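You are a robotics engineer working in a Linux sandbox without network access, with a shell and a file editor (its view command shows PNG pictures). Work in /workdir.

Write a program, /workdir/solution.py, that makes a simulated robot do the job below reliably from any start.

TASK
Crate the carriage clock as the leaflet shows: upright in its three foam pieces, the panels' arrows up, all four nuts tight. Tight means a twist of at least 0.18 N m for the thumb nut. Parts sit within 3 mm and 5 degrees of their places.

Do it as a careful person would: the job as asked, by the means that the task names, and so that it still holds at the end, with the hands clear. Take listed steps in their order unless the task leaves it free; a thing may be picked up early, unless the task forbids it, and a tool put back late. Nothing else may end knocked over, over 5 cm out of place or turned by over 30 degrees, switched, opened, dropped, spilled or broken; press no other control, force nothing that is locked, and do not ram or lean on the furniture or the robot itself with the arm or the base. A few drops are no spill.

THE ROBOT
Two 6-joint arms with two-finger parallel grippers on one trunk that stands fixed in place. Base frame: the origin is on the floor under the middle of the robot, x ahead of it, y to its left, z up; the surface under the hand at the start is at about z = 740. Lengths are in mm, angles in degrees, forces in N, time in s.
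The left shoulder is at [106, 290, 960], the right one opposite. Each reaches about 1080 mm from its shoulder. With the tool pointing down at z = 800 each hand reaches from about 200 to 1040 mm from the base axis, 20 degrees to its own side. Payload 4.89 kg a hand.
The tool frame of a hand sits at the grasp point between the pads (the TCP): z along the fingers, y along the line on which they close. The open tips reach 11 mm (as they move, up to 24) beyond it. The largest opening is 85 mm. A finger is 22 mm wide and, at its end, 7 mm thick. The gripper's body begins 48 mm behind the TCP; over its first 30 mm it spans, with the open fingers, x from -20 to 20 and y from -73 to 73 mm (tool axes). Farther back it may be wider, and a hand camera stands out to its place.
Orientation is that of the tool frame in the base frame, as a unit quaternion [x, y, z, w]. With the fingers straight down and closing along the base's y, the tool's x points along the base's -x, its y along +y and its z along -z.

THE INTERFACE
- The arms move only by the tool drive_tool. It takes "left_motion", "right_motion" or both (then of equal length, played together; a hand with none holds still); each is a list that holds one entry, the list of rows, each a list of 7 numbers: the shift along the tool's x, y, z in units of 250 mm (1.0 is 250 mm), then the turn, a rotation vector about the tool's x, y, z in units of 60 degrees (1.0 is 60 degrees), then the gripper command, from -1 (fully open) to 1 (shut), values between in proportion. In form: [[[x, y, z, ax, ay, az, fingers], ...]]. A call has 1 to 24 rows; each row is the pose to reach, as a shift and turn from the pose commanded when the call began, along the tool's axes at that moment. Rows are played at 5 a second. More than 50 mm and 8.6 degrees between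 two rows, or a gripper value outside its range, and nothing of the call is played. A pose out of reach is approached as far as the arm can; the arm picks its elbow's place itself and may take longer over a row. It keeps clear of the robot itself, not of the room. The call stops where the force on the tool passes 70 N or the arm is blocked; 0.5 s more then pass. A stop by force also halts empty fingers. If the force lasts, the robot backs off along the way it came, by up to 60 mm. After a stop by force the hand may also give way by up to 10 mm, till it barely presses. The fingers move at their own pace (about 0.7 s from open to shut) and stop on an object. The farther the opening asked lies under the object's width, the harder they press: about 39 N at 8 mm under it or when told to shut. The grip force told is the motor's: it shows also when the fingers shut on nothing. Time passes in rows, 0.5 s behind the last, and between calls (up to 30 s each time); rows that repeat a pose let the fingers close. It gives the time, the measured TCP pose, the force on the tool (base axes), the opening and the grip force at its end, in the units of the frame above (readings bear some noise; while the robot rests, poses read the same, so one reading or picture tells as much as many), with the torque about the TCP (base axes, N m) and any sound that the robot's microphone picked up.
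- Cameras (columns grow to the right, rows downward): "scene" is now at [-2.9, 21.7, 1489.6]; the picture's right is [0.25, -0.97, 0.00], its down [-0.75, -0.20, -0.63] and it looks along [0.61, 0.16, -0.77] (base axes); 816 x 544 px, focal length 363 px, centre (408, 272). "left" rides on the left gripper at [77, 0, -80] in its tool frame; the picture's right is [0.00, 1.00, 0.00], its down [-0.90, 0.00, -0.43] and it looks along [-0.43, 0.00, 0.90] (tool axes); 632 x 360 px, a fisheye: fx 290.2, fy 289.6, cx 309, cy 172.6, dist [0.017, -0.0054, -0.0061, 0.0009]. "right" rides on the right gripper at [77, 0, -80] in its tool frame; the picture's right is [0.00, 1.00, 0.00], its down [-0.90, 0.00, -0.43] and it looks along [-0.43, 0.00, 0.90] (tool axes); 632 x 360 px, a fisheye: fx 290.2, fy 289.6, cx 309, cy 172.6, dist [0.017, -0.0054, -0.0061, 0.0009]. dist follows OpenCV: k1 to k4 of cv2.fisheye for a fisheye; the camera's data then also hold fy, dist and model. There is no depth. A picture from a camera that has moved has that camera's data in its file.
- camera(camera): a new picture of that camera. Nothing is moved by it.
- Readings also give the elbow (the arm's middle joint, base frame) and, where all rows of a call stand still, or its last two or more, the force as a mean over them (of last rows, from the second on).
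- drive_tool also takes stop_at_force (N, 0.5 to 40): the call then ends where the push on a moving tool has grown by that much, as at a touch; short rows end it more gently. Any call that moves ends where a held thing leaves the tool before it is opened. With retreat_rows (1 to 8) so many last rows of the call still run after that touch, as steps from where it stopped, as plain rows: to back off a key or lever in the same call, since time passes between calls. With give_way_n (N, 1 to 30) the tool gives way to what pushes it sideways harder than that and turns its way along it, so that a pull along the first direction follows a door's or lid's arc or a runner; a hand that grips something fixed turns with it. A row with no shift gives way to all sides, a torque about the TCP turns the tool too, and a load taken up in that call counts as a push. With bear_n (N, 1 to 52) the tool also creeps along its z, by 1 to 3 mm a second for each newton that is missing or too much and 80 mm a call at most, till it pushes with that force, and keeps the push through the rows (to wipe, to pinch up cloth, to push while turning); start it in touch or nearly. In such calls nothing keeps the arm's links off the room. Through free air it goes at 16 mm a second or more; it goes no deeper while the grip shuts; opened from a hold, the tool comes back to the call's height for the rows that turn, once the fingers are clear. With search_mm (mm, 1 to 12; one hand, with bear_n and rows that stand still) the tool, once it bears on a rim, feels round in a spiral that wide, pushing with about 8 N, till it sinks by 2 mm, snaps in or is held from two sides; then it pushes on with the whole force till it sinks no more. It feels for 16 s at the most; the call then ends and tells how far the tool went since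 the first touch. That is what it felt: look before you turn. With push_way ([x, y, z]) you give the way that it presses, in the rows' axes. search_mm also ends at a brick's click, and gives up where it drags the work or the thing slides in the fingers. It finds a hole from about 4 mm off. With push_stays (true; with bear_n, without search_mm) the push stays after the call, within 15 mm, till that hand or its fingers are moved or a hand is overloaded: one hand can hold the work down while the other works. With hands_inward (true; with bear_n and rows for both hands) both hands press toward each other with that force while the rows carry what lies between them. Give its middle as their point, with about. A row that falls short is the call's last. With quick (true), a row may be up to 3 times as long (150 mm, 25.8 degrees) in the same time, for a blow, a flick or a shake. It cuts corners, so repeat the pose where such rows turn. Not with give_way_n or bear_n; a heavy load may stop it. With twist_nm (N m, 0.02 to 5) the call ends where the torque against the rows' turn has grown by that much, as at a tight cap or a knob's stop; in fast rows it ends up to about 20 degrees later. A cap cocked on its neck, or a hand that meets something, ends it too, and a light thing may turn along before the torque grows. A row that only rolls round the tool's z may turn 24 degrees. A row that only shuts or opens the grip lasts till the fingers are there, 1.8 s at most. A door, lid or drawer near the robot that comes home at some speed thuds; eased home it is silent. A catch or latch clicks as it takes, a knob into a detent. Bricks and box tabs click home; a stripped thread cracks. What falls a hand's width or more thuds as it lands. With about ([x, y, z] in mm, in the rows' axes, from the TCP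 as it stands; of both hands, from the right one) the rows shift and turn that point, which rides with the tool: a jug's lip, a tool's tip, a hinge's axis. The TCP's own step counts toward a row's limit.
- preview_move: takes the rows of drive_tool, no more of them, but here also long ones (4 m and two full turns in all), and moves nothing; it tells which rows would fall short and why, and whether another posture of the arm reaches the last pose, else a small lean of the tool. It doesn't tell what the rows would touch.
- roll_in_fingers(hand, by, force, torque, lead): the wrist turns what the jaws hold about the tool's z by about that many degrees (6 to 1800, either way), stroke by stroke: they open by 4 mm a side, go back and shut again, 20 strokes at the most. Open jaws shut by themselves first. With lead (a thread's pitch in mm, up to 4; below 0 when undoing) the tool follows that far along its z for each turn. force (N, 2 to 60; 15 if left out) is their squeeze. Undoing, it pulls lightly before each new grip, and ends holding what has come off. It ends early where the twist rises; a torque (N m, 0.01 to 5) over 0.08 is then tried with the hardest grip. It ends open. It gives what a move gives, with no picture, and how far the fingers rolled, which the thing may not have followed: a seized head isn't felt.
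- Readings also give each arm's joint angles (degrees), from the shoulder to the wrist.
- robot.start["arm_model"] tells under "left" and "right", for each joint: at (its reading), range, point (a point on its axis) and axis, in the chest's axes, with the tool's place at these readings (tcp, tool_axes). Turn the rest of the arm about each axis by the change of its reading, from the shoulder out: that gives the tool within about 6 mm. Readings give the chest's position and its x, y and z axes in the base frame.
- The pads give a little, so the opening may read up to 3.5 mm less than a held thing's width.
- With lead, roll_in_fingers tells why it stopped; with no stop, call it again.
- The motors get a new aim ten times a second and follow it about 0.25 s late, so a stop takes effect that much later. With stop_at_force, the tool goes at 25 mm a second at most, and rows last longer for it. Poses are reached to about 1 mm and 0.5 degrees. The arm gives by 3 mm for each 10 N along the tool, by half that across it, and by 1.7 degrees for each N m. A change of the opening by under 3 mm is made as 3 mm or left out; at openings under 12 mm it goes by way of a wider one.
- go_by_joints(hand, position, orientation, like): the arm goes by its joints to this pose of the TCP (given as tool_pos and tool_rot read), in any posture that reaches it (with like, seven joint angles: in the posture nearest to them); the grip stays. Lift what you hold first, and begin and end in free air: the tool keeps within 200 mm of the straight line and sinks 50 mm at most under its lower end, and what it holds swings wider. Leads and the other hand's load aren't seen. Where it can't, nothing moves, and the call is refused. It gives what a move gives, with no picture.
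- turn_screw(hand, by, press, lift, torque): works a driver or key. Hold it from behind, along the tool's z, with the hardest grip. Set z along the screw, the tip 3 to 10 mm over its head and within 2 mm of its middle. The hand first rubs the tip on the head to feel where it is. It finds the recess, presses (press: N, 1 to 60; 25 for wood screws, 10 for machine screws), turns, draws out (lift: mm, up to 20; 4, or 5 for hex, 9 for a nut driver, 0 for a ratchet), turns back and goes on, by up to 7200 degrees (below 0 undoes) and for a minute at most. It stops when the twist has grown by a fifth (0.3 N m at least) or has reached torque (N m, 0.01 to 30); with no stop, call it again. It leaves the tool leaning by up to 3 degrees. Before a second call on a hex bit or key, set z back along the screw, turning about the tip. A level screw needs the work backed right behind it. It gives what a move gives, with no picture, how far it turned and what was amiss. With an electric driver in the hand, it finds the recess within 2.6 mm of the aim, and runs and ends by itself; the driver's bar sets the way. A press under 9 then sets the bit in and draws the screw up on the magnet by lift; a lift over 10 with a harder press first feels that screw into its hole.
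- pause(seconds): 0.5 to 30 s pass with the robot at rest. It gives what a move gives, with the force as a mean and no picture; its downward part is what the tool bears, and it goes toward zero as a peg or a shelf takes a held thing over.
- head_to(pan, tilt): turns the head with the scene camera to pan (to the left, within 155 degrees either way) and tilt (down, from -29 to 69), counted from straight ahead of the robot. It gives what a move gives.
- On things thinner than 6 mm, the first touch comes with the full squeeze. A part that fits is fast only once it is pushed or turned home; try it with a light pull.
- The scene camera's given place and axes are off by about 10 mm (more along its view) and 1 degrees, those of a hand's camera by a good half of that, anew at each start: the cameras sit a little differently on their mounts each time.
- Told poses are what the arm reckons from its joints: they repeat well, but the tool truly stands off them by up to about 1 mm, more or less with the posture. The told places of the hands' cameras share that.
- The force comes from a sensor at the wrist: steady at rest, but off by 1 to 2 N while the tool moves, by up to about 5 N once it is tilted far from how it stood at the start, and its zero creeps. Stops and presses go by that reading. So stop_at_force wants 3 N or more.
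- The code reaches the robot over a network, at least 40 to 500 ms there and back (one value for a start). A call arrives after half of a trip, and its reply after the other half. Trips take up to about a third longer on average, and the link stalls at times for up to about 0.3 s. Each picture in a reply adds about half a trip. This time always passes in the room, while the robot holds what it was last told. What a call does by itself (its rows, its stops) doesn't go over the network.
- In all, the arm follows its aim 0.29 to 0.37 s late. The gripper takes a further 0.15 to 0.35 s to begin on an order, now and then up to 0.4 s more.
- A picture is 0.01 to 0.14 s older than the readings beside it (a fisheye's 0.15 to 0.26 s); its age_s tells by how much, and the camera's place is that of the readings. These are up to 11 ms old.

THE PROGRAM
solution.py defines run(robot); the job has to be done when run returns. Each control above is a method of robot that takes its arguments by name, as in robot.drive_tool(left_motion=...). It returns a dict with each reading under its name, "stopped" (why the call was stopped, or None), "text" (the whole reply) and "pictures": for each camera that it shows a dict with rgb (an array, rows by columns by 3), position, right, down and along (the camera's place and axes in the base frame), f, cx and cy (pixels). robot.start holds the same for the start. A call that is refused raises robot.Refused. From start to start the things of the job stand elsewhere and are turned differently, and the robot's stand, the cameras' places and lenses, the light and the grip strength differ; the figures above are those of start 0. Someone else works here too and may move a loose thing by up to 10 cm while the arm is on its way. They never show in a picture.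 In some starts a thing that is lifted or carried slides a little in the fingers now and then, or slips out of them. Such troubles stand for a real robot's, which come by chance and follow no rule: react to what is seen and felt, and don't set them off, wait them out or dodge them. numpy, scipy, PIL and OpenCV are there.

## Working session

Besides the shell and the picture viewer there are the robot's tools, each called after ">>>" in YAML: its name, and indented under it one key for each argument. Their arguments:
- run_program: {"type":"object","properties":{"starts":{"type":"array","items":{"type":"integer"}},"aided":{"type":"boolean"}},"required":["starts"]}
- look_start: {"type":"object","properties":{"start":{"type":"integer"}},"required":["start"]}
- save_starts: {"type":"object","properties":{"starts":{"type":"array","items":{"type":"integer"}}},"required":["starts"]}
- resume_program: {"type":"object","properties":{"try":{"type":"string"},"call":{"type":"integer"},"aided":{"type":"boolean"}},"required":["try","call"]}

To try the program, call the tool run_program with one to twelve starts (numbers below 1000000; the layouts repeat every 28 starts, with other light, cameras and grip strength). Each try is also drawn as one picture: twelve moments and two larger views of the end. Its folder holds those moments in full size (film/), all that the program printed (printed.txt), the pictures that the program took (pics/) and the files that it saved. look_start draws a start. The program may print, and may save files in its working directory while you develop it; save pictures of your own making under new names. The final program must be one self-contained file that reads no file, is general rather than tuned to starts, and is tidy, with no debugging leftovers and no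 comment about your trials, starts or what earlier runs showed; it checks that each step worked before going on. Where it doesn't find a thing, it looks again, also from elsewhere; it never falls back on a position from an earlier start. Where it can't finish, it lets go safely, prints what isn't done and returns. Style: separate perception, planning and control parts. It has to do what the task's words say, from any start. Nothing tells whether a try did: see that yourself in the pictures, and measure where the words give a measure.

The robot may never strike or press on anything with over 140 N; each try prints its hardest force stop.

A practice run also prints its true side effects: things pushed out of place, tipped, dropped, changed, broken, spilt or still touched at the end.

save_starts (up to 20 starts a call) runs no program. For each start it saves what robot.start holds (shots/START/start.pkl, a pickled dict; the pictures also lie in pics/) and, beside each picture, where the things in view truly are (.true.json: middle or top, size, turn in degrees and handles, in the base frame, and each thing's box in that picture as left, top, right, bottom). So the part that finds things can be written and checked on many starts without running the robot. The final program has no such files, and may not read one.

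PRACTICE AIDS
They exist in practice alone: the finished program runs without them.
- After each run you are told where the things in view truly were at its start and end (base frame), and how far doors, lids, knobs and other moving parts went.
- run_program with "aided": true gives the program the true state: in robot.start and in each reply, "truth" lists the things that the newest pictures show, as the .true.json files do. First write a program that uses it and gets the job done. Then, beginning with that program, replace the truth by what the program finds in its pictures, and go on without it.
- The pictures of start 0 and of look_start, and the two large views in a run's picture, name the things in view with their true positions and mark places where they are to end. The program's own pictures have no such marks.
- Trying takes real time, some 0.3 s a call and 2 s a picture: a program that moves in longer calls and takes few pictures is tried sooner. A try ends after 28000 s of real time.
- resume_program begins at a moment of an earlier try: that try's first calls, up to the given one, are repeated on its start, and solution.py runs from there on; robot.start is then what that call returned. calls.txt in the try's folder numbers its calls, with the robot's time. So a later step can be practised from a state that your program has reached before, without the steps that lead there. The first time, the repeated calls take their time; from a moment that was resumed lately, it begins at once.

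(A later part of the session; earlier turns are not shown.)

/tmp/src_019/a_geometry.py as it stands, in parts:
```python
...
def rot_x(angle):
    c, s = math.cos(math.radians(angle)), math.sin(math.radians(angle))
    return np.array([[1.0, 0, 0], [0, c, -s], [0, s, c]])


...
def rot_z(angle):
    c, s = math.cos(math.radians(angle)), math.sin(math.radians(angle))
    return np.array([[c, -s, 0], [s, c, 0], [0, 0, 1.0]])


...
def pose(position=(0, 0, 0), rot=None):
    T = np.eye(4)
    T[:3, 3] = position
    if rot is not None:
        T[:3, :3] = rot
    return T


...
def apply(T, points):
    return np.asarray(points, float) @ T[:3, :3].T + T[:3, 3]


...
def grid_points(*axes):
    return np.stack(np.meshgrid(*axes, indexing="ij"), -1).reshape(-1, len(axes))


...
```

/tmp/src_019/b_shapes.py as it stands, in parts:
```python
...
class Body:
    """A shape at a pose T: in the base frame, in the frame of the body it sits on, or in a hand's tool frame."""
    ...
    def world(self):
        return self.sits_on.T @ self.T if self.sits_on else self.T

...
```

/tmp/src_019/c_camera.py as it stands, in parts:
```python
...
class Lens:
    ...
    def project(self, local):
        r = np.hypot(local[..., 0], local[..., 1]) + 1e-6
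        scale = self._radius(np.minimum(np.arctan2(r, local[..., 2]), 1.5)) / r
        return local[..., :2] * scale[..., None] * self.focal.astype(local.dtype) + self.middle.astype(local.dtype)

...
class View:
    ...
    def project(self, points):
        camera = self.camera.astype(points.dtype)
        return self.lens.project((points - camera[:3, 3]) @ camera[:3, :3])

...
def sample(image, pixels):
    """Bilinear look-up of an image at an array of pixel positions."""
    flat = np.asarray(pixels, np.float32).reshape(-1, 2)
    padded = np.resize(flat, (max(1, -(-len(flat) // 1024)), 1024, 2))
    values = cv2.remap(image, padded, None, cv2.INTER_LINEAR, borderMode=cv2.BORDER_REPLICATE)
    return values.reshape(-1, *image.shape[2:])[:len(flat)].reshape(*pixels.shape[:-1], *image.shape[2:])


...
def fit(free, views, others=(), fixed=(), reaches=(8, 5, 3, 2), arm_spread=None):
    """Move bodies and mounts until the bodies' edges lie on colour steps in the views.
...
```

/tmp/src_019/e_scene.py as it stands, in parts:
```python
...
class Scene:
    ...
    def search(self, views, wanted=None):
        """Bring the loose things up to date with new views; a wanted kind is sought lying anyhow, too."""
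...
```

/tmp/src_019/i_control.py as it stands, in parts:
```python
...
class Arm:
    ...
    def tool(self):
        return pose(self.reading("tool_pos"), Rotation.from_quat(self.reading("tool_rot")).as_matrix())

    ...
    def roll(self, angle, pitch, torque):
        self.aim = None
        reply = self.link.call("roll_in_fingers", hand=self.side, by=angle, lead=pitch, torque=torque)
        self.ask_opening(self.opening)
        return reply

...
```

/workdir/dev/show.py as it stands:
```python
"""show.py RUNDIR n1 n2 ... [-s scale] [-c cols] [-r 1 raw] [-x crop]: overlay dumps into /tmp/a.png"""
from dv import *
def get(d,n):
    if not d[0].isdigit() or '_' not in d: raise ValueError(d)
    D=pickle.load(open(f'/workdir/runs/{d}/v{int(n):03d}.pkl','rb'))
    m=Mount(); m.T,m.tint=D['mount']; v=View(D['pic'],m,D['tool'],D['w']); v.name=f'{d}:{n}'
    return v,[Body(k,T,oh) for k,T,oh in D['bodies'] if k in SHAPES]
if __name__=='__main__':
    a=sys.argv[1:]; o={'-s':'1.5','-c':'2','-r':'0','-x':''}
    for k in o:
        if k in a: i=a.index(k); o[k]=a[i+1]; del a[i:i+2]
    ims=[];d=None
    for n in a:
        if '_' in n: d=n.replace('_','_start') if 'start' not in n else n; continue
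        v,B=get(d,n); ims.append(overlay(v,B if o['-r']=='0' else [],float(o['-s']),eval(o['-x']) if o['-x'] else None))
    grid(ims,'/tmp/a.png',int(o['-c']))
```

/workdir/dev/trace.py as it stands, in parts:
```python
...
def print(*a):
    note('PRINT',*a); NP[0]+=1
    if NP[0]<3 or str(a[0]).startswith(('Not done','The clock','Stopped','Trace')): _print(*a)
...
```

```bash
cd /workdir; for s in 56 57 58 59 60 61 63 64 65 66 69 70; do echo "--- $s"; awk '/===== 7 /{p=1} /===== 11 /{p=0} p' runs/019_start$s/log.txt | grep -E "=====|== plan|peck|height|SETBACK|seated" | awk '/peck/{printf " %s", $2; next} /height/{printf " H%s", $2; next} /== plan/{printf "\n   plan %s %s", $4, $0~/lean/ ? substr($0, index($0,"lean"), 22):""; next} /seated/{printf " SEAT %s",$3; next} /SETBACK/{printf " SB"; next} {printf "\n%s %s", $1,$2}' | cut -c1-260 | head -14; echo; done
```

```text
--- 56

===== 7
   plan left lean 0 heading 82 open 0.11 -0.11 H0.99 SEAT 0.83
===== 8
   plan left lean 0 heading 81 open 0.23 -0.22 H-2.87 SEAT 0.86
===== 9
   plan left lean 0 heading 82 open SB
   plan left lean 0 heading 81 open 0.39 0.55 H0.91 SEAT 0.91
===== 10
   plan left lean 0 heading 82 open SB
   plan left lean 0 heading 81 open 0.36 0.44 H-0.51 SEAT 0.85

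--- 57

===== 7
   plan right lean 0 heading -89 ope 0.25 0.32 H0.57 SEAT 0.85
===== 8
   plan right lean 0 heading -89 ope 0.13 -0.2 H1.57 SEAT 0.89
===== 9
   plan right lean 0 heading -89 ope 6.9 0.1 6.38 -0.92 H1.97 SEAT 0.87
===== 10
   plan right lean 0 heading -89 ope 0.7 0.15 H0.8 SEAT 0.9

--- 58

===== 7
   plan right lean 0 heading 85 open 0.68 0.05 H-0.38 SEAT 0.88
===== 8
   plan right lean 0 heading 85 open 0.15 0.2 H0.24 SEAT 0.83
===== 9
   plan right lean 0 heading 85 open 0.44 0.68 H-1.5 SEAT 0.89
===== 10
   plan right lean 0 heading 85 open 1.6 8.85 8.75 8.65 8.45 8.85 8.55 8.65 8.65 1.32 8.27 8.17 8.07 8.37 8.37 8.57 8.17 8.17 SB
   plan right lean 0 heading 86 open 4.03 4.23 3.13 4.03 2.93 3.93 0.03 3.98 4.58 1.28 H101.93 H100.93 9.0 8.9 8.8 8.2 9.0 8.6 7.8 8.5 7.5 7.9 6.6 7.6 SB
   plan right lean 0 heading 85 open 4.76 4.86 4.96 4.76 4.86 5.05 4.86 4.55 4.81 5.01 5.11 5.11 4.81 4.91 5.01 4.91 SB
   plan right lean 0 heading 85 open 0.54 7.78 7.77 8.18 7.88 8.07 7.38 7.97 7.58 1.24 8.17 7.67 7.97 8.37 8.27 7.97 7.67 7.77 SB
   plan right lean 0 heading 85 open 2.3 2.5 2.9 2.8 2.4 2.5 2.49 2.5 2.36 2.36 2.56 2.26 2.16 2.96 2.56 2.16 SB
   plan right lean 0 heading 86 open 5.08 5.28 5.08 4.78 4.98 5.08 4.98 5.08 0.58 7.3 7.6 7.3 7.5 7.4 7.5 7.3 7.7 SB

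--- 59

===== 7
   plan left lean 0 heading 72 open -0.28 0.08 H0.83 SEAT 0.85
===== 8
   plan left lean 0 heading 72 open 5.97 6.07 6.17 5.67 6.17 6.07 6.27 5.97 6.03 6.43 6.33 6.53 6.23 6.33 6.13 6.03 SB
   plan left lean 0 heading 71 open 7.17 6.77 7.27 7.37 6.77 7.07 7.17 7.07 5.38 5.88 5.78 5.18 5.68 5.68 5.68 5.38 SB
   plan left lean 0 heading 71 open 6.45 6.35 6.35 6.25 6.35 6.35 6.15 6.65 6.41 6.31 6.41 6.31 1.51 3.96 4.56 4.06 4.06 4.16 4.26 4.76 4.66 SB
   plan left lean 0 heading 70 open 5.26 7.56 8.46 0.36 5.73 6.33 6.63 6.33 5.93 5.73 5.03 6.23 0.57 7.88 8.18 7.78 7.68 7.98 7.58 8.38 7.18 SB
   plan left lean 0 heading 70 open SB
   plan right lean -10 heading 70 op 0.11 5.05 4.95 4.75 4.75 4.85 4.75 4.55 4.35 -0.08 4.55 4.95 4.45 4.75 4.25 4.65 4.65 4.25 SB
   plan right lean -10 heading 70 op -0.58 4.27 4.57 4.47 4.37 4.27 4.47 4.37 4.17 -0.26 4.39 4.49 4.69 4.19 4.09 4.29 4.49 4.39 SB
   plan right lean -10 heading 70 op -0.49 4.94 5.24 5.14 5.14 4.64 4.94 4.54 4.64 0.11 4.45 4.35 4.15 4.15 4.05 4.35 3.95 3.85 SB
   plan right lean -10 heading 70 op 0.07 5.92 6.32 6.12 6.02 5.92 6.02 5.82 6.02 0.04 5.57 5.87 5.77 5.47 5.27 5.87 5.47 5.47 SB

--- 60

===== 7
   plan left lean 0 heading 84 open -0.29 -0.64 H0.2 SEAT 0.86
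===== 8
   plan left lean 0 heading 84 open -0.68 -0.01 H1.18 SEAT 0.85
===== 9
   plan right lean 0 heading 84 open 0.0 -0.6 H0.52 SEAT 0.91
===== 10
   plan right lean 0 heading 84 open SB
   plan right lean 0 heading 80 open SB
   plan right lean 0 heading 84 open 0.56 1.03 H2.38 SEAT 0.87

--- 61

===== 7
   plan left lean 0 heading 88 open -0.2 0.37 H0.33 SEAT 0.9
===== 8
   plan left lean 0 heading 88 open 0.58 0.43 H1.35 SEAT 0.85
===== 9
   plan left lean 0 heading 88 open 0.06 -0.3 H1.1 SEAT 0.84
===== 10
   plan left lean 0 heading 88 open 0.09 0.06 H1.64 SEAT 0.79

--- 63

===== 7
   plan right lean 0 heading -90 ope -0.22 3.34 0.24 H-0.79 SEAT 0.85
===== 8
   plan right lean 0 heading -90 ope 0.28 0.53 H0.37 SEAT 0.83
===== 9
   plan right lean 0 heading -90 ope 4.8 4.8 4.9 4.7 4.7 4.8 4.6 4.5 6.32 6.32 6.22 6.12 6.02 6.12 6.03 6.12 SB
   plan right lean 0 heading 90 open 4.29 4.49 4.09 4.09 4.39 3.99 4.6 4.39 5.4 6.01 5.9 5.8 5.61 5.6 6.41 5.8 SB
   plan right lean 0 heading 89 open 5.9 5.9 5.9 6.0 6.3 5.9 5.8 5.8 5.1 5.4 5.1 5.1 5.11 5.1 5.01 4.9 SB
   plan right lean 0 heading 89 open 4.85 4.75 4.75 4.35 4.85 4.85 4.85 4.54 6.5 6.2 6.2 6.0 6.1 6.5 5.7 6.3 SB
   plan right lean 0 heading 89 open 6.59 6.79 6.79 6.39 1.19 6.53 4.83 5.23 5.03 4.83 4.73 4.53 3.93 -0.01 3.74 3.84 3.34 4.04 3.84 3.34 3.94 4.03 SB
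   plan right lean 0 heading 90 open 0.21 4.04 4.04 2.94 3.24 3.94 3.34 3.74 3.33 0.38 2.91 3.81 2.51 3.11 3.11 1.91 H103.82 H103.22 9.0 8.7 8.9 9.5 8.2 8.4 9.1 8.2 9.0 7.2 8.1 6.9 SB
   plan right lean 0 heading -89 ope 4.97 5.17 5.07 5.07 5.17 5.06 5.07 5.26 3.85 5.75 5.85 5.75 1.15 4.03 3.93 4.43 4.23 4.64 3.83 3.74 3.53 SB
   plan right lean 0 heading 90 open 3.53 3.93 4.03 4.03 3.73 3.83 3.64 3.43 3.74 3.94 4.13 3.64 4.04 4.03 4.14 3.93 SB

--- 64

===== 7
   plan right lean 0 heading 71 open 0.14 0.52 H1.4 SEAT 0.86
===== 8
   plan right lean 0 heading 71 open 0.4 0.16 H0.21 SEAT 0.88
===== 9
   plan right lean 0 heading 71 open 5.37 5.38 5.77 5.27 5.68 5.17 5.68 5.27 5.1 5.2 5.4 5.5 4.9 5.1 5.1 5.2 SB
   plan right lean 0 heading 71 open 6.12 6.12 5.72 5.82 5.92 5.82 6.12 5.41 5.16 4.96 5.46 5.36 4.96 4.85 5.36 5.05 SB
   plan right lean 0 heading 71 open 5.81 5.81 6.21 5.61 6.01 5.51 5.71 5.81 5.58 5.18 5.18 5.28 5.58 4.98 5.08 4.88 SB
   plan right lean 0 heading 71 open 5.48 5.48 5.58 5.38 5.18 5.18 5.38 5.17 5.51 5.31 5.31 4.81 5.11 5.31 5.51 5.4 SB
   plan right lean 0 heading 71 open 5.27 5.47 5.57 5.27 5.57 5.07 5.17 5.27 4.95 4.75 4.25 4.75 4.75 4.65 4.45 4.65 SB
   plan right lean 0 heading 72 open SB
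   plan right lean 0 heading 72 open 5.95 6.45 5.85 6.05 6.05 6.15 6.15 5.95 5.78 5.78 5.68 5.78 5.78 5.48 5.88 5.47 SB
   plan right lean 0 heading 72 open 5.94 6.04 5.44 5.94 5.64 5.84 5.74 5.94 5.6 6.1 -0.0 1.56 H101.41 H101.11 8.7 10.0 8.2 9.0 7.7 8.2 8.9 7.6 8.8 6.7 8.0 6.6 SB

--- 65

===== 7
   plan right lean 0 heading -86 ope 0.25 0.1 H0.75 SEAT 0.83
===== 8
   plan right lean 0 heading -85 ope -0.01 1.83 H-0.44 SEAT 0.84
===== 9
   plan right lean 0 heading -85 ope 0.33 0.73 H1.95 SEAT 0.88
===== 10
   plan right lean 0 heading -86 ope 0.33 -0.1 H0.56 SEAT 0.9

--- 66

===== 7
   plan right lean 0 heading 88 open 0.11 -0.13 H0.13 SEAT 0.86
===== 8
   plan right lean 0 heading 88 open -0.05 0.23 H0.8 SEAT 0.88
===== 9
   plan right lean 0 heading 88 open 0.28 0.34 H3.18 H3.18 SEAT 0.81
===== 10
   plan right lean 0 heading 88 open 0.21 4.69 4.99 4.4 4.69 4.49 4.6 4.69 4.4 -0.07 4.82 5.02 5.12 4.92 4.72 4.52 5.02 4.92 SB
   plan right lean 0 heading 88 open -0.22 5.65 5.55 5.45 5.55 5.55 5.55 5.25 5.15 -0.09 4.17 4.27 4.17 3.97 4.37 3.77 3.97 4.17 SB
   plan right lean 0 heading 88 open 0.01 4.46 4.96 4.66 4.46 4.86 4.16 4.66 4.16 0.29 5.14 5.14 4.84 5.24 4.74 5.14 4.84 4.84 SB
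   plan right lean 0 heading 87 open 0.33 5.59 5.29 5.29 5.59 5.09 5.29 5.49 5.19 -0.01 5.24 4.94 5.34 5.24 4.64 5.24 6.34 6.54 SB
   plan right lean 0 heading 86 open 0.36 4.26 4.46 4.26 4.26 4.26 3.86 4.56 4.56 0.21 4.01 4.41 3.81 4.31 4.11 4.21 4.11 3.71 SB
   plan right lean 0 heading 86 open 0.42 4.51 4.31 4.41 3.91 4.51 4.21 4.21 4.11 -0.01 4.29 4.29 4.29 3.99 3.99 4.09 4.19 4.29 SB

--- 69

===== 7
   plan left lean 0 heading 87 open 0.25 0.04 H0.85 SEAT 0.85
===== 8
   plan left lean 0 heading 87 open 0.03 -0.33 H0.6 SEAT 0.92
===== 9
   plan right lean 0 heading 87 open 0.1 -0.16 H0.25 SEAT 0.89
===== 10
   plan right lean 0 heading 88 open -0.22 -0.64 H0.04 SEAT 0.89

--- 70

===== 7
   plan right lean -20 heading 82 op 6.65 -0.05 0.27 H1.73 SEAT 0.8
===== 8
   plan right lean -10 heading 82 op 0.06 -0.1 H4.0 H3.9 SEAT 0.81
===== 9
   plan right lean 0 heading 82 open -0.08 -0.01 H1.56 SEAT 0.84
===== 10
   plan right lean 0 heading 82 open 0.41 0.27 H1.61 SEAT 0.87
```

```bash
cd /workdir; dev/py dev/show.py 019_66 111 113 -s 2 -c 1
```

```text
(no output)
```

View /tmp/a.png

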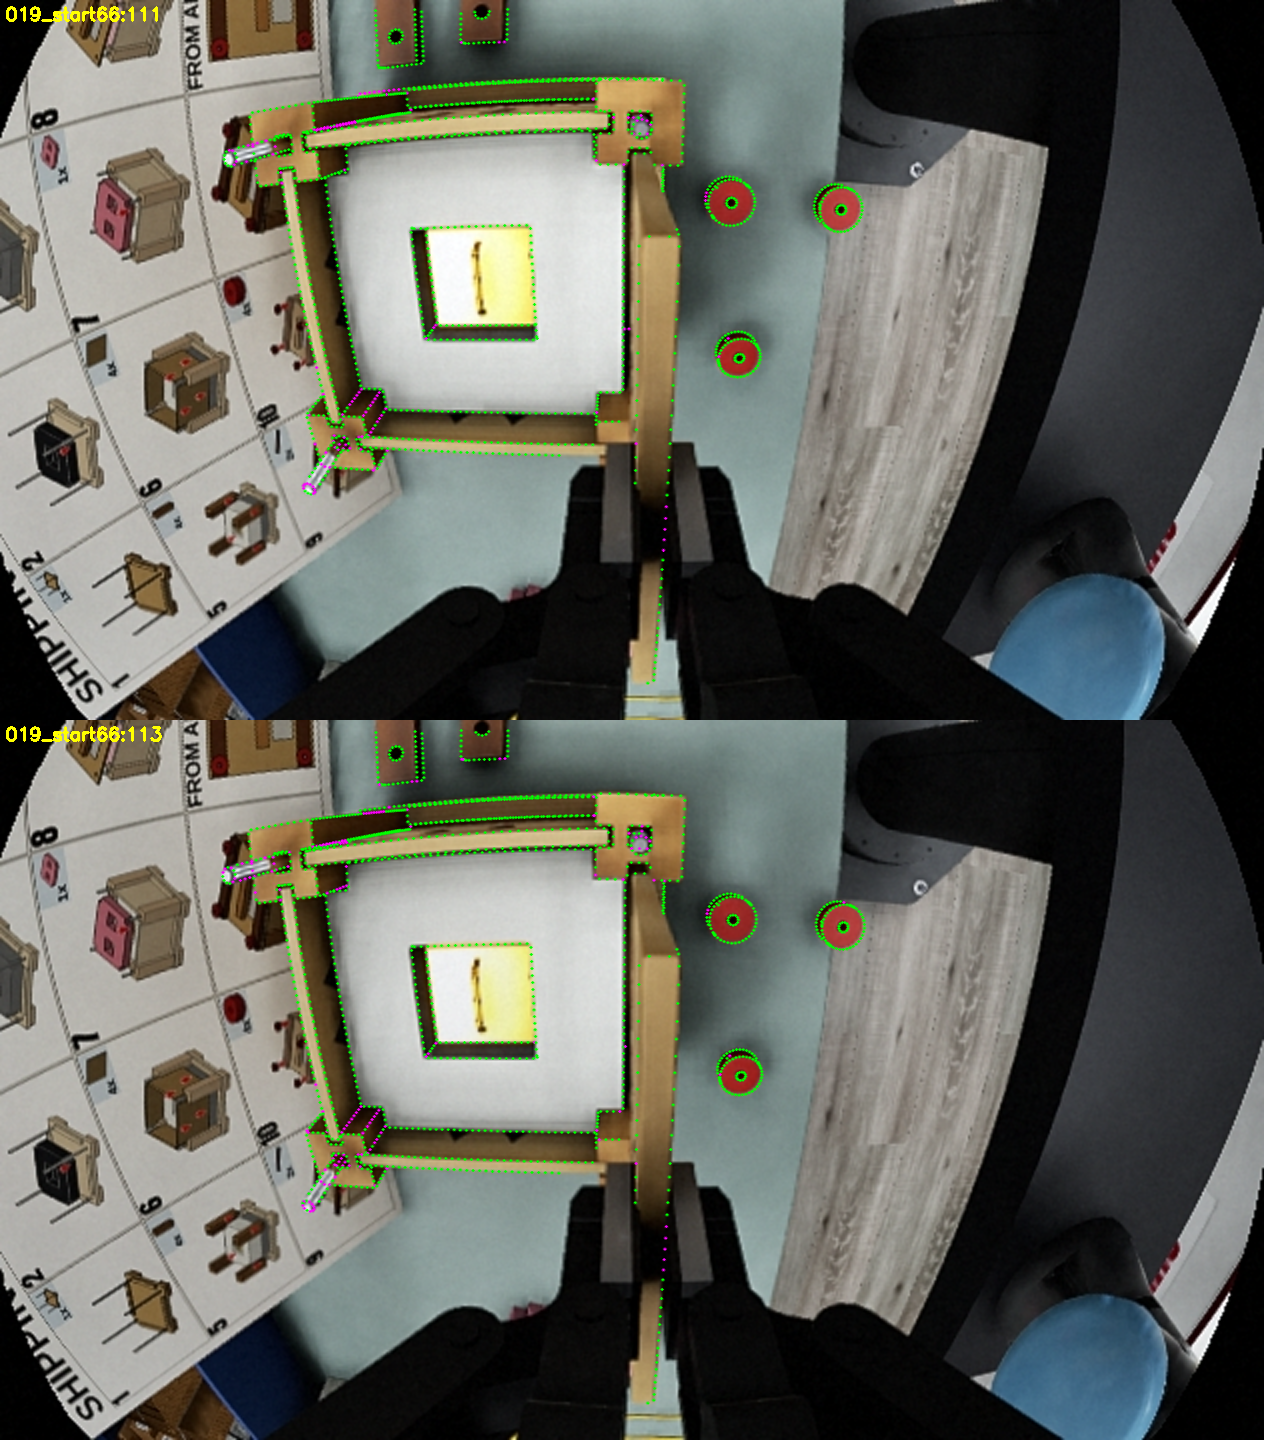

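```bash
cd /workdir; for s in 66 58 59 63 64; do echo "--- $s"; awk '/===== 3 /{p=1} /===== 7 /{p=0} p' runs/019_start$s/log.txt | grep -E "=====|== plan|view|track|load|SETBACK|seated|stands" | awk '/  view/{printf " v%s", $2; next} /  track/{printf " T%s", $3; next} /  load/{printf " L%s", $3; next} /seated/{printf " SEAT %s",$3; next} {printf "\n%s", substr($0,1,110)}'; echo; done; cat dev/show.py
```

```text
--- 66

===== 3 post call 121 t 276.5 real 636
== plan post left slot [349 -96 795] tilt 0 lean 0 heading 91 open 48 48 cost 2.76 v55 T[0.79] v56 T[0.79] v57 L[0.76 v58 L[0.79 v59 L[0.82 v60 T[0.75] SEAT 0.75
===== 4 post call 142 t 329.2 real 735
== plan post left slot [ 462 -118  803] tilt 0 lean 0 heading 2 open 48 48 cost 3.41 v61 T[0.78] v62 T[0.78] v63 L[0.83 v64 L[0.53 v65 L[0.82 v66 T[0.76] SEAT 0.75
===== 5 post call 160 t 375.0 real 815
== plan post right bench [ 560. -400.  795.] [ 450 -410  755] tilt 90 lean -50 heading -0 open 48 48 cost 10.8 v67 v68 T[0.91] v69 T[0.93] v70 L[0.87 v71 L[0.85
  stands [ 0.3  -0.04 -0.03]
== plan post right slot [ 560 -400  795] tilt 0 lean 0 heading -60 open 48 48 cost 6.44 v72 T[0.6, v73 T[0.6, v74 L[0.54 v75 L[0.53 v76 L[0.56 v77 T[0.62, SEAT 0.64
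===== 6 post call 203 t 488.4 real 1008
== plan post right bench [ 530. -420.  795.] [387  55 756] tilt 90 lean -60 heading -95 open 48 48 cost 13.18 v78 T[0.92] v79 T[0.94] v80 L[0.76 v81 L[0.88
  stands [ 0.56 -0.5  -0.4 ]
== plan post right slot [ 530 -420  795] tilt 0 lean 0 heading -30 open 48 48 cost 2.85 v82 T[0.88] v83 T[0.9] v84 L[0.85 v85 L[0.84 v86 L[0.86 v87 T[0.82] SEAT 0.81
--- 58

===== 3 post call 110 t 239.8 real 576
== plan post left slot [528 -73 795] tilt 0 lean 0 heading -86 open 48 48 cost 5.21 v52 T[0.86] v53 T[0.88] v54 L[0.75 v55 L[0.83 v56 L[0.83 v57 T[0.81] SEAT 0.81
===== 4 post call 127 t 284.6 real 653
== plan post right slot [ 440 -194  803] tilt 0 lean 0 heading 0 open 48 48 cost 4.81 v58 v59 T[0.85] v60 T[0.89] v61 L[0.7 v62 L[0.87 v63 L[0.86 v64 T[0.85] SEAT 0.85
===== 5 post call 151 t 342.7 real 760
== plan post right slot [ 398 -145  795] tilt 0 lean 0 heading -95 open 48 48 cost 4.98 v65 T[0.79] v66 T[0.82] v67 L[0.84 v68 L[0.86 v69 L[0.86 v70 T[0.84] SEAT 0.84
===== 6 post call 171 t 392.6 real 845
== plan post right bench [520. 220. 795.] [ 601 -194  767] tilt 90 lean -60 heading 2 open 48 48 cost 15.67 v71 T[0.91] v72 T[0.9] v73 L[0.77 v74 L[0.81
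  stands [ 0.46 -0.36  0.81]
== plan post left slot [520 220 795] tilt 0 lean 0 heading -30 open 48 48 cost 1.81 v75 v76 T[0.78] v77 T[0.78] v78 L[0.68 v79 L[0.72 v80 L[0.68 v81 T[0.72] SEAT 0.7
--- 59

===== 3 post call 93 t 216.8 real 491
== plan post left slot [596  -5 803] tilt 0 lean 0 heading 10 open 48 48 cost 3.26 v44 T[0.89] v45 T[0.89] v46 L[0.62 v47 L[0.82 v48 L[0.83 v49 T[0.79] SEAT 0.79
===== 4 post call 111 t 264.7 real 587
== plan post left slot [593 -80 803] tilt 0 lean 0 heading -68 open 48 48 cost 3.71 v50 T[0.83] v51 T[0.86] v52 L[0.84 v53 L[0.81 v54 L[0.84 v55 T[0.85] SEAT 0.79
===== 5 post call 129 t 311.4 real 667
== plan post right bench [ 510. -410.  795.] [ 493 -165  755] tilt 90 lean 60 heading 76 open 48 48 cost 16.25 v56 v57 T[0.81] v58 T[0.8] v59 L[0.56 v60 L[0.73
  stands [-0.52 -0.37 -0.32]
== plan post right slot [ 510 -410  795] tilt 0 lean 0 heading -90 open 48 48 cost 6.51 v61 T[0.75] v62 T[0.78] v63 L[0.75 v64 L[0.78 v65 L[0.77 v66 T[0.8] SEAT 0.79
===== 6 post call 171 t 455.9 real 1145
== plan post left bench [530. 300. 795.] [521  84 755] tilt 90 lean 40 heading -74 open 48 48 cost 17.09 v67 v68 T[0.78] v69 T[0.66, v70 L[0.62 v71 L[0.84
  stands [ 0.26 -0.05  0.37]
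== plan post left slot [530 300 795] tilt 0 lean 0 heading 30 open 48 48 cost 1.83 v72 T[0.89] v73 T[0.9] v74 L[0.9 v75 L[0.8 v76 L[0.83 v77 T[0.85] SEAT 0.85
--- 63

===== 3 post call 102 t 236.1 real 548
== plan post right slot [ 596 -190  803] tilt 0 lean 0 heading -49 open 48 48 cost 3.69 v50 v51 T[0.75] v52 T[0.75] v53 L[0.68 v54 L[0.8 v55 L[0.8 v56 T[0.67, SEAT 0.76
===== 4 post call 125 t 297.7 real 661
== plan post right slot [ 531 -225  803] tilt 0 lean 0 heading -2 open 48 48 cost 2.28 v57 T[0.73] v58 T[0.7] v59 L[0.85 v60 L[0.83 v61 L[0.82 v62 T[0.76] SEAT 0.75
===== 5 post call 142 t 343.8 real 741
== plan post right slot [ 634 -120  795] tilt 0 lean 0 heading -80 open 48 48 cost 5.02 v63 T[0.73] v64 T[0.79] v65 L[0.67 v66 L[0.77 v67 L[0.81 v68 T[0.75] SEAT 0.73
===== 6 post call 159 t 391.2 real 829
== plan post right bench [510. 190. 795.] [539 -81 756] tilt 90 lean 40 heading 61 open 48 48 cost 16.98 v69 T[0.7, v70 T[0.65, v71 L[0.54 v72 L[0.66
  stands [ 0.48 -0.37  0.32]
== plan post left slot [510 190 795] tilt 0 lean 0 heading -30 open 48 48 cost 4.53 v73 v74 T[0.78] v75 T[0.81] v76 L[0.83 v77 L[0.84 v78 L[0.84 v79 T[0.77] SEAT 0.76
--- 64

===== 3 post call 94 t 230.2 real 509
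== plan post right slot [ 398 -276  795] tilt 0 lean 0 heading 3 open 48 48 cost 2.52 v44 v45 T[0.83] v46 T[0.8] v47 L[0.8 v48 L[0.78 v49 L[0.77 v50 T[0.78] SEAT 0.77
===== 4 post call 116 t 290.6 real 612
== plan post right slot [ 465 -263  803] tilt 0 lean 0 heading 86 open 48 48 cost 3.88 v51 T[0.76] v52 T[0.74] v53 L[0.79 v54 L[0.79 v55 L[0.75 v56 T[0.75] SEAT 0.75
===== 5 post call 137 t 345.2 real 713
== plan post right bench [480. 180. 795.] [ 586 -324  755] tilt 90 lean 50 heading -44 open 38 48 cost 12.36 v57 T[np.float64(0.68), v58 T[np.float64(0.68), v59 L[0.69 v60 L[0.78
  stands [-0.08 -0.02 -0.18]
== plan post left slot [480 180 795] tilt 0 lean 0 heading -30 open 48 48 cost 1.43 v61 v62 T[0.8] v63 T[0.82] v64 L[0.84 v65 L[0.87 v66 L[0.86 v67 T[0.79] SEAT 0.79
===== 6 post call 176 t 472.9 real 930
== plan post left bench [490. 180. 795.] [ 619 -143  764] tilt 81 lean 30 heading 21 open 48 48 cost 13.12 v68 T[0.56, v69 T[0.56, v70 L[0.65 v71 L[0.69
  stands [ 0.4  -0.52 -0.57]
== plan post left slot [490 180 795] tilt 0 lean 0 heading -90 open 48 48 cost 2.27 v72 T[0.78] v73 T[0.79] v74 L[0.75 v75 L[0.74 v76 L[0.71 v77 T[0.79] SEAT 0.76
"""show.py RUNDIR n1 n2 ... [-s scale] [-c cols] [-r 1 raw] [-x crop]: overlay dumps into /tmp/a.png"""
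from dv import *
def get(d,n):
    if not d[0].isdigit() or '_' not in d: raise ValueError(d)
    D=pickle.load(open(f'/workdir/runs/{d}/v{int(n):03d}.pkl','rb'))
    m=Mount(); m.T,m.tint=D['mount']; v=View(D['pic'],m,D['tool'],D['w']); v.name=f'{d}:{n}'
    return v,[Body(k,T,oh) for k,T,oh in D['bodies'] if k in SHAPES]
if __name__=='__main__':
    a=sys.argv[1:]; o={'-s':'1.5','-c':'2','-r':'0','-x':''}
    for k in o:
        if k in a: i=a.index(k); o[k]=a[i+1]; del a[i:i+2]
    ims=[];d=None
    for n in a:
        if '_' in n: d=n.replace('_','_start') if 'start' not in n else n; continue
        v,B=get(d,n); ims.append(overlay(v,B if o['-r']=='0' else [],float(o['-s']),eval(o['-x']) if o['-x'] else None))
    grid(ims,'/tmp/a.png',int(o['-c']))
```

```bash
cd /workdir; dev/py dev/show.py 019_66 72 73 77 019_58 76 77 81 019_59 62 66 019_63 75 79 019_64 63 67 -s 2 -c 3 -x "(170,40,470,280)"
```

```text
(no output)
```

View /tmp/a.png

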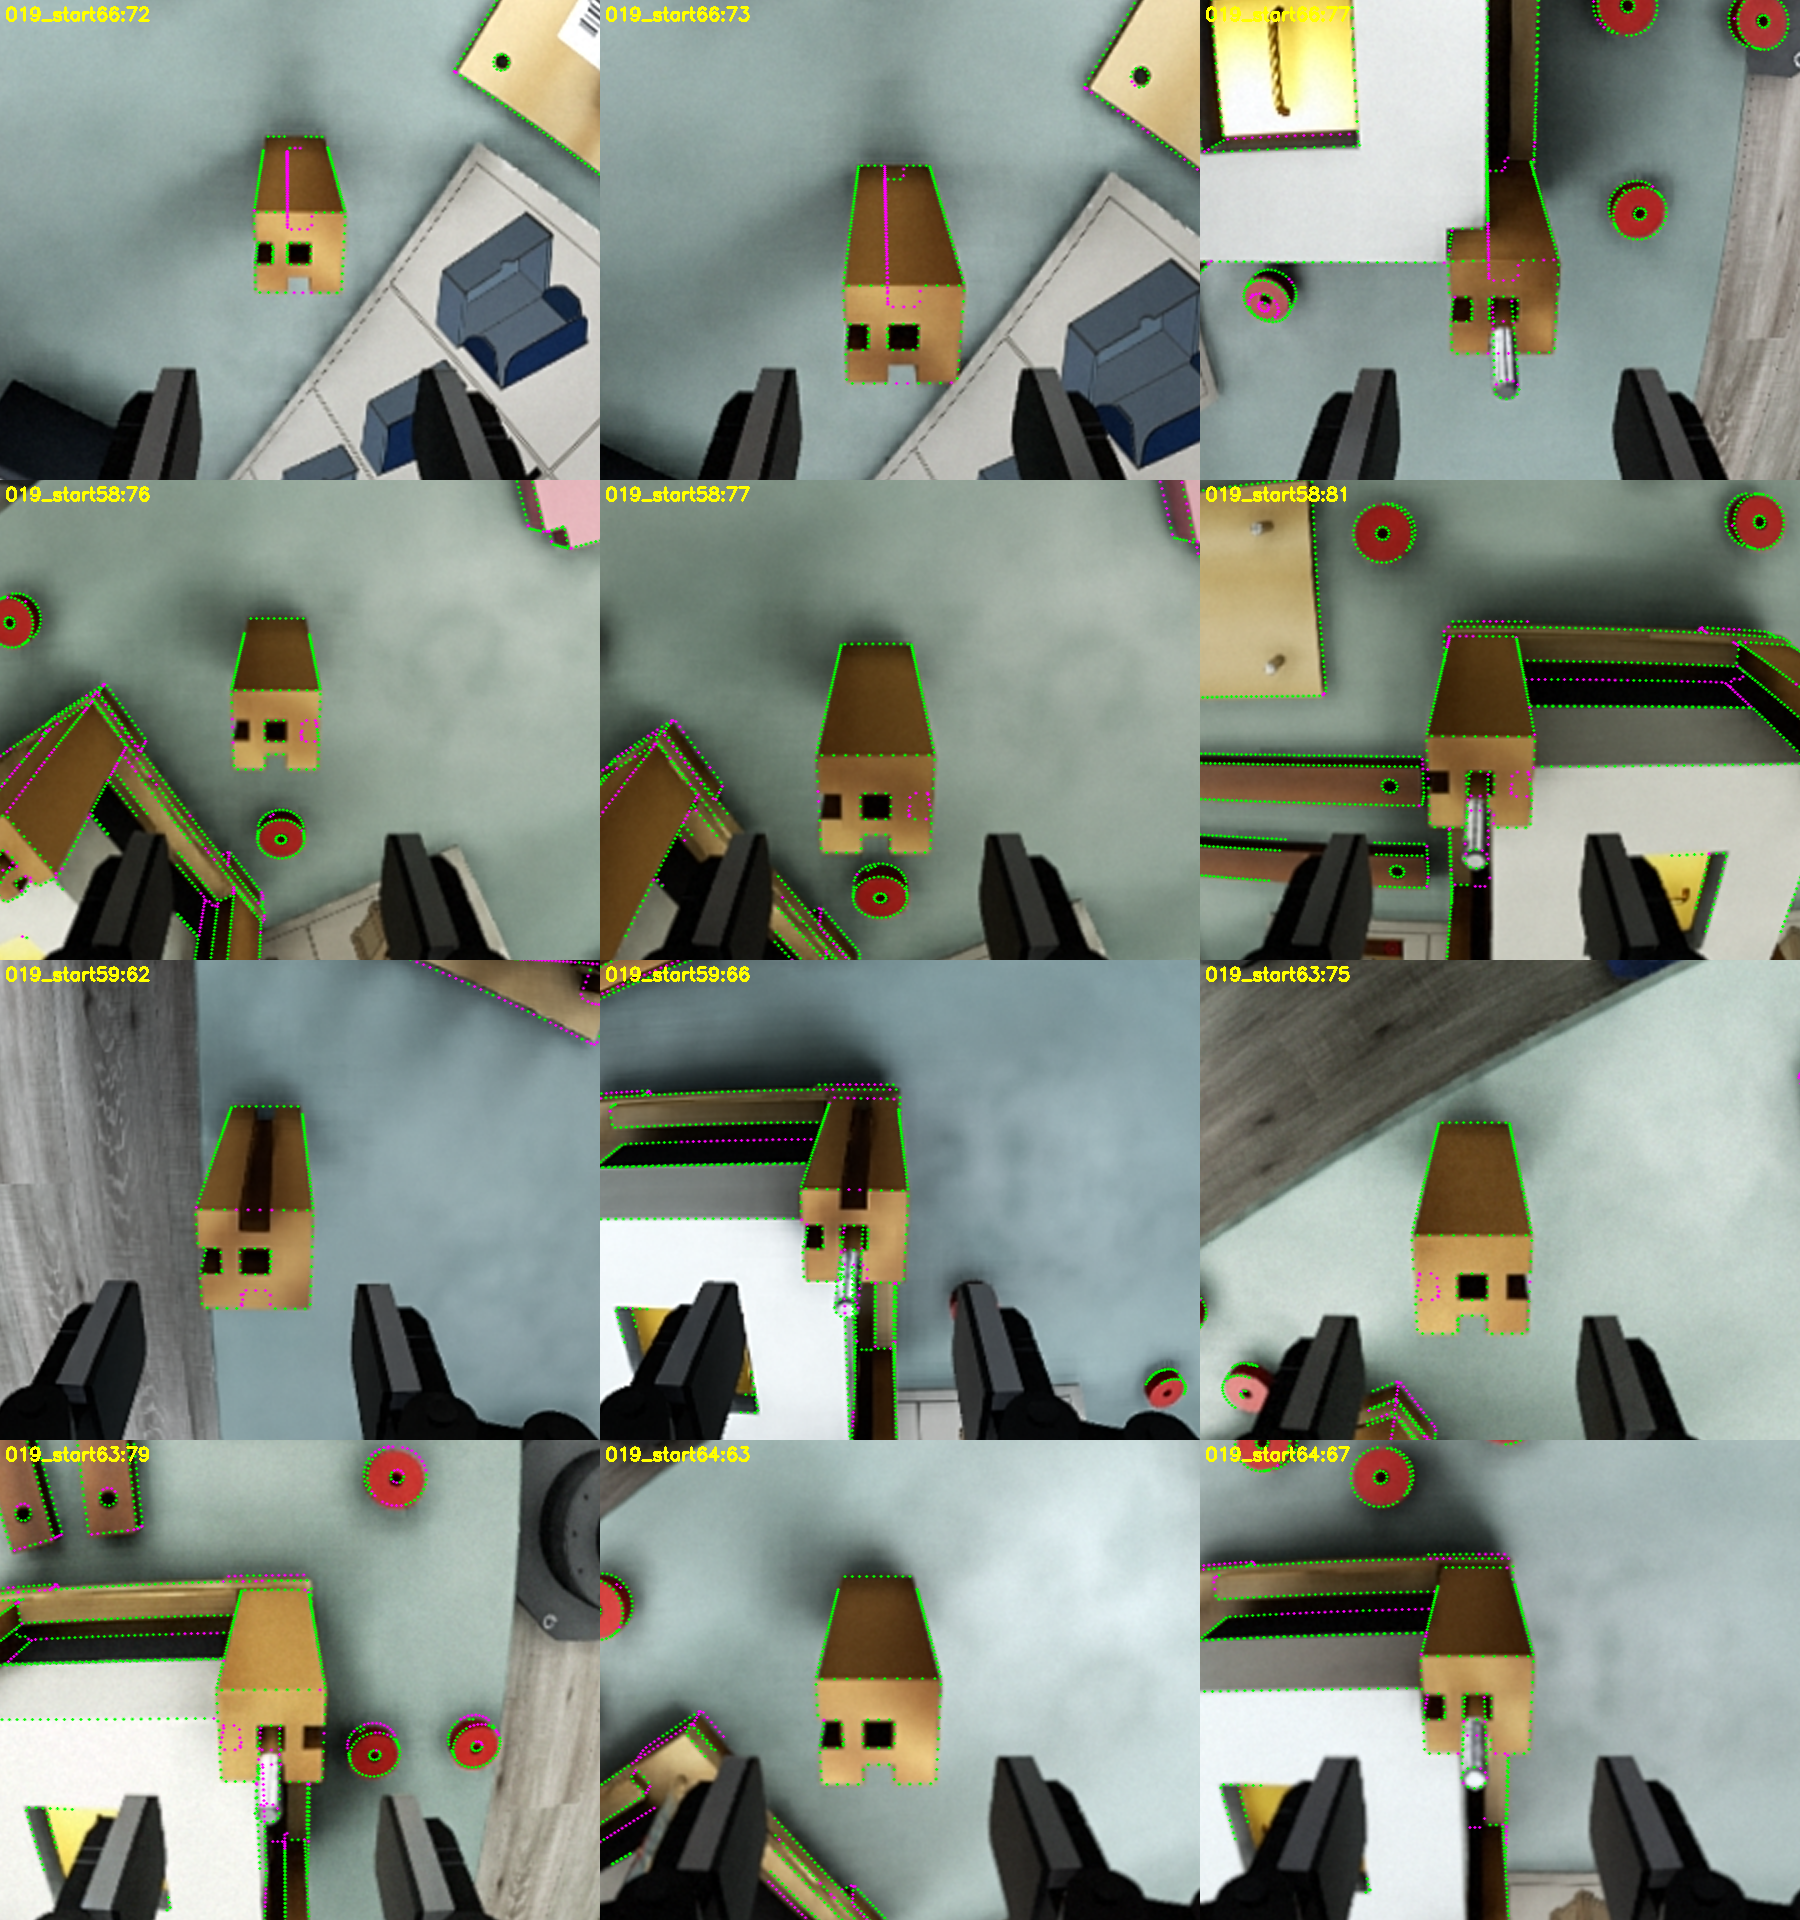

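```bash
cd /workdir; cat > dev/tgroove.py <<'EOF'
from show import *
import glob,re,sys
def grooves(body, views):
    out=np.zeros(4)
    for k in range(4):
        T=body.world@pose(rot=rot_z(90*k))
        if T[2,2]<0: T=T@pose(rot=rot_x(180))
        for v in views:
            pts=[apply(T,grid_points((11,13),ys,(55,))) for ys in ((-1.5,1.5),(-9,-7),(7,9))]
            c=[sample(v.tints,v.project(p)).mean(0) for p in pts]
            out[k]+=min(np.abs(c[0]-c[1]).sum(),np.abs(c[0]-c[2]).sum())/len(views)
    return out
for run in sys.argv[1:]:
  for d in sorted(glob.glob(f'/workdir/runs/{run}_start*')):
    name=d.split('/')[-1]; last=None; mode=None; nv=0
    for line in open(d+'/log.txt'):
        if line.startswith('== plan'): mode=line.split()[2:5]; seq=[]
        if line.startswith('  view'): last=int(line.split()[1])
        if line.startswith('  track post'):
            seq.append(last)
            if mode[2]!='slot': continue
            v,B=get(name,last); v0=v
            posts=[b for b in B if b.kind=='post' and not b.on_hand]
            ax=v.tool[:3,3]
            b=min(posts,key=lambda b:np.linalg.norm((b.centre-ax)[:2]))
            sup=[]
            for k in range(4):
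                t=Body('post',b.T@pose(rot=rot_z(90*k))); fit({},[v],[o for o in B if o is not b],[t],reaches=()); sup.append(t.support)
            g=grooves(b,[v]); gg=g+np.roll(g,-1)
            print(name[4:],last,len(seq),'sup',np.round(sup,2),'best',np.argmax(sup),'margin %.2f'%(np.sort(sup)[-1]-np.sort(sup)[-2]),'| g',np.round(g,2),np.argmax(gg),'%.2f'%(np.sort(gg)[-1]-np.sort(gg)[-2]), '***' if np.argmax(sup)!=np.argmax(gg) else '', '!!!' if np.argmax(gg) else '')
EOF
dev/py dev/tgroove.py 019 > /tmp/g.txt; wc -l /tmp/g.txt; grep -E '\*\*\*|!!!' /tmp/g.txt; echo; sort -k11 /tmp/g.txt | awk '{print}' | python3 -c "
import sys,re
L=[l for l in sys.stdin]
f=lambda l: float(re.search(r'margin ([\d.]+)',l).group(1))
g=lambda l: float(re.search(r'\] \d ([\d.]+)',l.split('|')[1]).group(1))
print(''.join(sorted(L,key=f)[:8])); print(''.join(sorted(L,key=g)[:8]))"
```

```text
144 /tmp/g.txt
start56 57 3 sup [0.7  0.64 0.62 0.68] best 0 margin 0.02 | g [1.63 1.04 0.1  1.24] 3 0.20 *** !!!
start58 76 1 sup [0.78 0.72 0.81 0.87] best 3 margin 0.06 | g [0.88 0.09 0.13 1.87] 3 0.74  !!!
start58 77 2 sup [0.8  0.76 0.84 0.88] best 3 margin 0.05 | g [1.03 0.1  0.06 1.58] 3 0.98  !!!
start58 81 3 sup [0.7  0.67 0.72 0.76] best 3 margin 0.04 | g [0.91 0.09 0.15 1.76] 3 0.76  !!!
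start59 61 1 sup [0.75 0.64 0.72 0.8 ] best 3 margin 0.06 | g [2.16 0.09 0.07 2.23] 3 2.09  !!!
start59 62 2 sup [0.8  0.71 0.78 0.85] best 3 margin 0.04 | g [1.85 0.05 0.11 1.69] 3 1.64  !!!
start59 66 3 sup [0.79 0.72 0.74 0.79] best 3 margin 0.01 | g [2.38 0.79 0.04 2.12] 3 1.33  !!!
start61 55 3 sup [0.66 0.61 0.67 0.74] best 3 margin 0.08 | g [2.45 2.26 0.14 0.85] 0 1.41 *** 
start63 74 1 sup [0.78 0.89 0.82 0.72] best 1 margin 0.06 | g [0.07 0.67 2.15 0.06] 1 0.61  !!!
start63 75 2 sup [0.82 0.89 0.83 0.76] best 1 margin 0.06 | g [0.12 0.74 2.39 0.02] 1 0.72  !!!
start63 79 3 sup [0.76 0.83 0.79 0.73] best 1 margin 0.04 | g [0.09 0.83 1.84 0.07] 1 0.75  !!!
start64 72 1 sup [0.78 0.84 0.72 0.66] best 1 margin 0.06 | g [0.12 1.73 2.09 0.08] 1 1.64  !!!
start64 73 2 sup [0.79 0.85 0.78 0.72] best 1 margin 0.06 | g [0.02 1.8  2.04 0.16] 1 1.65  !!!
start64 77 3 sup [0.76 0.79 0.72 0.69] best 1 margin 0.03 | g [0.63 2.21 2.2  0.05] 1 1.57  !!!
start66 72 1 sup [0.6  0.89 0.8  0.53] best 1 margin 0.09 | g [0.04 2.28 1.   0.02] 1 0.96  !!!
start66 73 2 sup [0.59 0.91 0.84 0.53] best 1 margin 0.07 | g [0.08 2.02 1.27 0.03] 1 1.19  !!!
start66 77 3 sup [0.64 0.76 0.66 0.58] best 1 margin 0.10 | g [0.15 1.83 1.39 0.36] 1 1.24  !!!

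start59 66 3 sup [0.79 0.72 0.74 0.79] best 3 margin 0.01 | g [2.38 0.79 0.04 2.12] 3 1.33  !!!
start58 59 1 sup [0.85 0.83 0.75 0.77] best 0 margin 0.02 | g [0.39 1.99 0.05 0.06] 0 0.34  
start70 70 3 sup [0.8  0.78 0.72 0.74] best 0 margin 0.02 | g [0.87 1.91 0.14 0.2 ] 0 0.73  
start56 57 3 sup [0.7  0.64 0.62 0.68] best 0 margin 0.02 | g [1.63 1.04 0.1  1.24] 3 0.20 *** !!!
start57 67 3 sup [0.8  0.74 0.72 0.78] best 0 margin 0.02 | g [1.83 0.72 0.01 0.09] 0 0.63  
start69 76 3 sup [0.74 0.68 0.65 0.72] best 0 margin 0.02 | g [1.83 1.22 0.01 0.11] 0 1.11  
start69 64 1 sup [0.84 0.75 0.73 0.82] best 0 margin 0.02 | g [2.07 0.23 0.01 0.  ] 0 0.23  
start61 49 3 sup [0.74 0.72 0.62 0.64] best 0 margin 0.02 | g [2.15 1.62 0.63 0.14] 0 1.47  

start56 57 3 sup [0.7  0.64 0.62 0.68] best 0 margin 0.02 | g [1.63 1.04 0.1  1.24] 3 0.20 *** !!!
start69 64 1 sup [0.84 0.75 0.73 0.82] best 0 margin 0.02 | g [2.07 0.23 0.01 0.  ] 0 0.23  
start65 64 2 sup [0.86 0.81 0.73 0.78] best 0 margin 0.05 | g [0.25 2.15 0.02 0.1 ] 0 0.23  
start57 68 1 sup [0.84 0.77 0.7  0.76] best 0 margin 0.06 | g [0.39 2.55 0.08 0.07] 0 0.31  
start58 59 1 sup [0.85 0.83 0.75 0.77] best 0 margin 0.02 | g [0.39 1.99 0.05 0.06] 0 0.34  
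start65 63 1 sup [0.87 0.82 0.71 0.76] best 0 margin 0.05 | g [0.34 1.99 0.01 0.01] 0 0.34  
start61 62 1 sup [0.89 0.79 0.74 0.84] best 0 margin 0.05 | g [1.85 0.49 0.1  0.08] 0 0.41  
start65 61 3 sup [0.8  0.74 0.69 0.76] best 0 margin 0.05 | g [1.91 0.63 0.1  0.15] 0 0.48  
```

```bash
cd /workdir; ls runs/019_start56 | grep -v '^v[0-9]\|^state'; ls runs/019_start56/pics | tail -3; ls runs/019_start56/film | tail -20; for s in 56 70 69; do echo "--- $s"; W=200 dev/lg 019 $s "===== 0" | sed 's/ c\[[^]]*\]//' | awk '/PRINT/{n++} n<1{print} n==1{print; exit}' | tail -12; done
```

```text
calls.txt
film
film.png
log.txt
pics
printed.txt
solution.py
613_left.png
624_left.json
624_left.png
00_0s.png
01_39s.png
02_127s.png
03_188s.png
04_306s.png
05_433s.png
06_684s.png
07_944s.png
08_1214s.png
09_1437s.png
10_1862s.png
11_2079s.png
--- 56
   #40 drive l  8 t 81.9 [485.5 394.7 946.2] F[0.3 -0.3 0.0] w 14.8 0.0   e[0.2 0.8 0.1] a0.2
   #41 drive l saf=5 2 t 85.7 [485.2 393.7 874.3] F[0.0 0.3 0.4] w 14.8 0.0   e[-0.1 -0.2 0.1] a0.4
  view 26 l
  track cradle [0.77] [-0.35  1.17 -0.11  0.03  0.02  0.02]
   #43 drive l saf=4.0 2 t 89.3 [486.6 394.0 821.5] F[0.3 0.1 0.6] w 14.8 0.0   e[0.2 -0.4 0.4] a0.4
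  view 27 l
  track cradle [0.45 0.42 0.42] [-0.    0.01 -0.03 -0.    0.   -0.01]
   #45 drive l saf=4.0 8 t 92.6 [486.2 394.0 797.8] F[0.1 0.0 0.0] w 14.8 0.2 r5 (left hand): TOUCH  
  short [  0.22  -0.35 -18.72  -0.12   0.08   0.21]
   #46 drive l  8 t 95.2 [486.5 394.4 868.4] F[0.0 0.2 -0.4] w 14.8 0.0   e[0.2 0.5 0.6] a0.1
SETBACK fetch the fingers did not get to the cradle
PRINT cradle: the fingers did not get to the cradle
--- 70
   #59 drive l  8 t 140.2 [639.9 300.9 946.0] F[0.8 -0.1 0.8] w 14.8 0.2   e[0.0 0.9 0.0] a0.5
   #60 drive l saf=5 2 t 144.0 [640.1 299.5 874.4] F[0.1 0.0 0.8] w 14.8 0.0   e[0.2 -0.5 0.3] a0.2
  view 31 l
  track cradle [0.83] [-0.8  -0.04 -0.22 -0.02  0.11  0.08]
   #62 drive l saf=4.0 2 t 147.5 [641.4 299.8 820.7] F[0.0 0.4 0.9] w 14.8 0.1   e[1.0 -0.2 -0.2] a0.5
  view 32 l
  track cradle [0.46 0.43 0.43] [-0.   -0.01 -0.02 -0.   -0.    0.01]
   #64 drive l saf=4.0 8 t 150.7 [639.9 300.0 796.4] F[1.0 0.5 2.4] w 14.8 0.0 r5 (left hand): TOUCH  
  short [  0.47  -0.01 -17.55  -0.12  -0.25   0.17]
   #65 drive l  8 t 153.2 [639.7 300.3 866.6] F[0.6 0.3 0.4] w 14.8 0.1   e[0.1 0.4 0.2] a0.0
SETBACK fetch the fingers did not get to the cradle
PRINT cradle: the fingers did not get to the cradle
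--- 69
  view 26 l
  track cradle [0.81] [ 0.14 -0.9   0.16 -0.1   0.01  0.04]
   #43 drive l saf=4.0 2 t 96.9 [568.4 329.3 821.6] F[0.0 -0.2 0.5] w 14.4 0.1   e[-0.5 -0.1 0.2] a0.2
  view 27 l
  track cradle [0.83] [ 0.12  0.04 -0.07  0.01 -0.   -0.01]
   #45 drive l saf=4.0 9 t 101.1 [569.4 329.3 779.6] F[0.1 -0.1 0.3] w 14.4 0.1   e[0.6 -0.2 0.2] a0.2
  short [-0.46 -0.42 -0.22 -0.13  0.08 -0.08]
   #46 drive l  2 t 103.9 [569.3 329.2 779.4] F[-0.1 -0.5 1.8] w 34.8 0.3   e[-0.1 -0.1 -0.2] a0.0
   #47 drive l  2 t 106.2 [569.3 329.1 779.3] F[-0.1 0.1 0.5] w 15.2 0.0   e[-0.1 -0.2 -0.3] a0.0
   #48 drive l  8 t 109.0 [568.9 328.9 848.6] F[-0.1 0.3 -0.5] w 15.6 0.1   e[-0.6 -0.1 -0.7] a0.0
SETBACK fetch the fingers did not close on the cradle
PRINT cradle: the fingers did not close on the cradle
```

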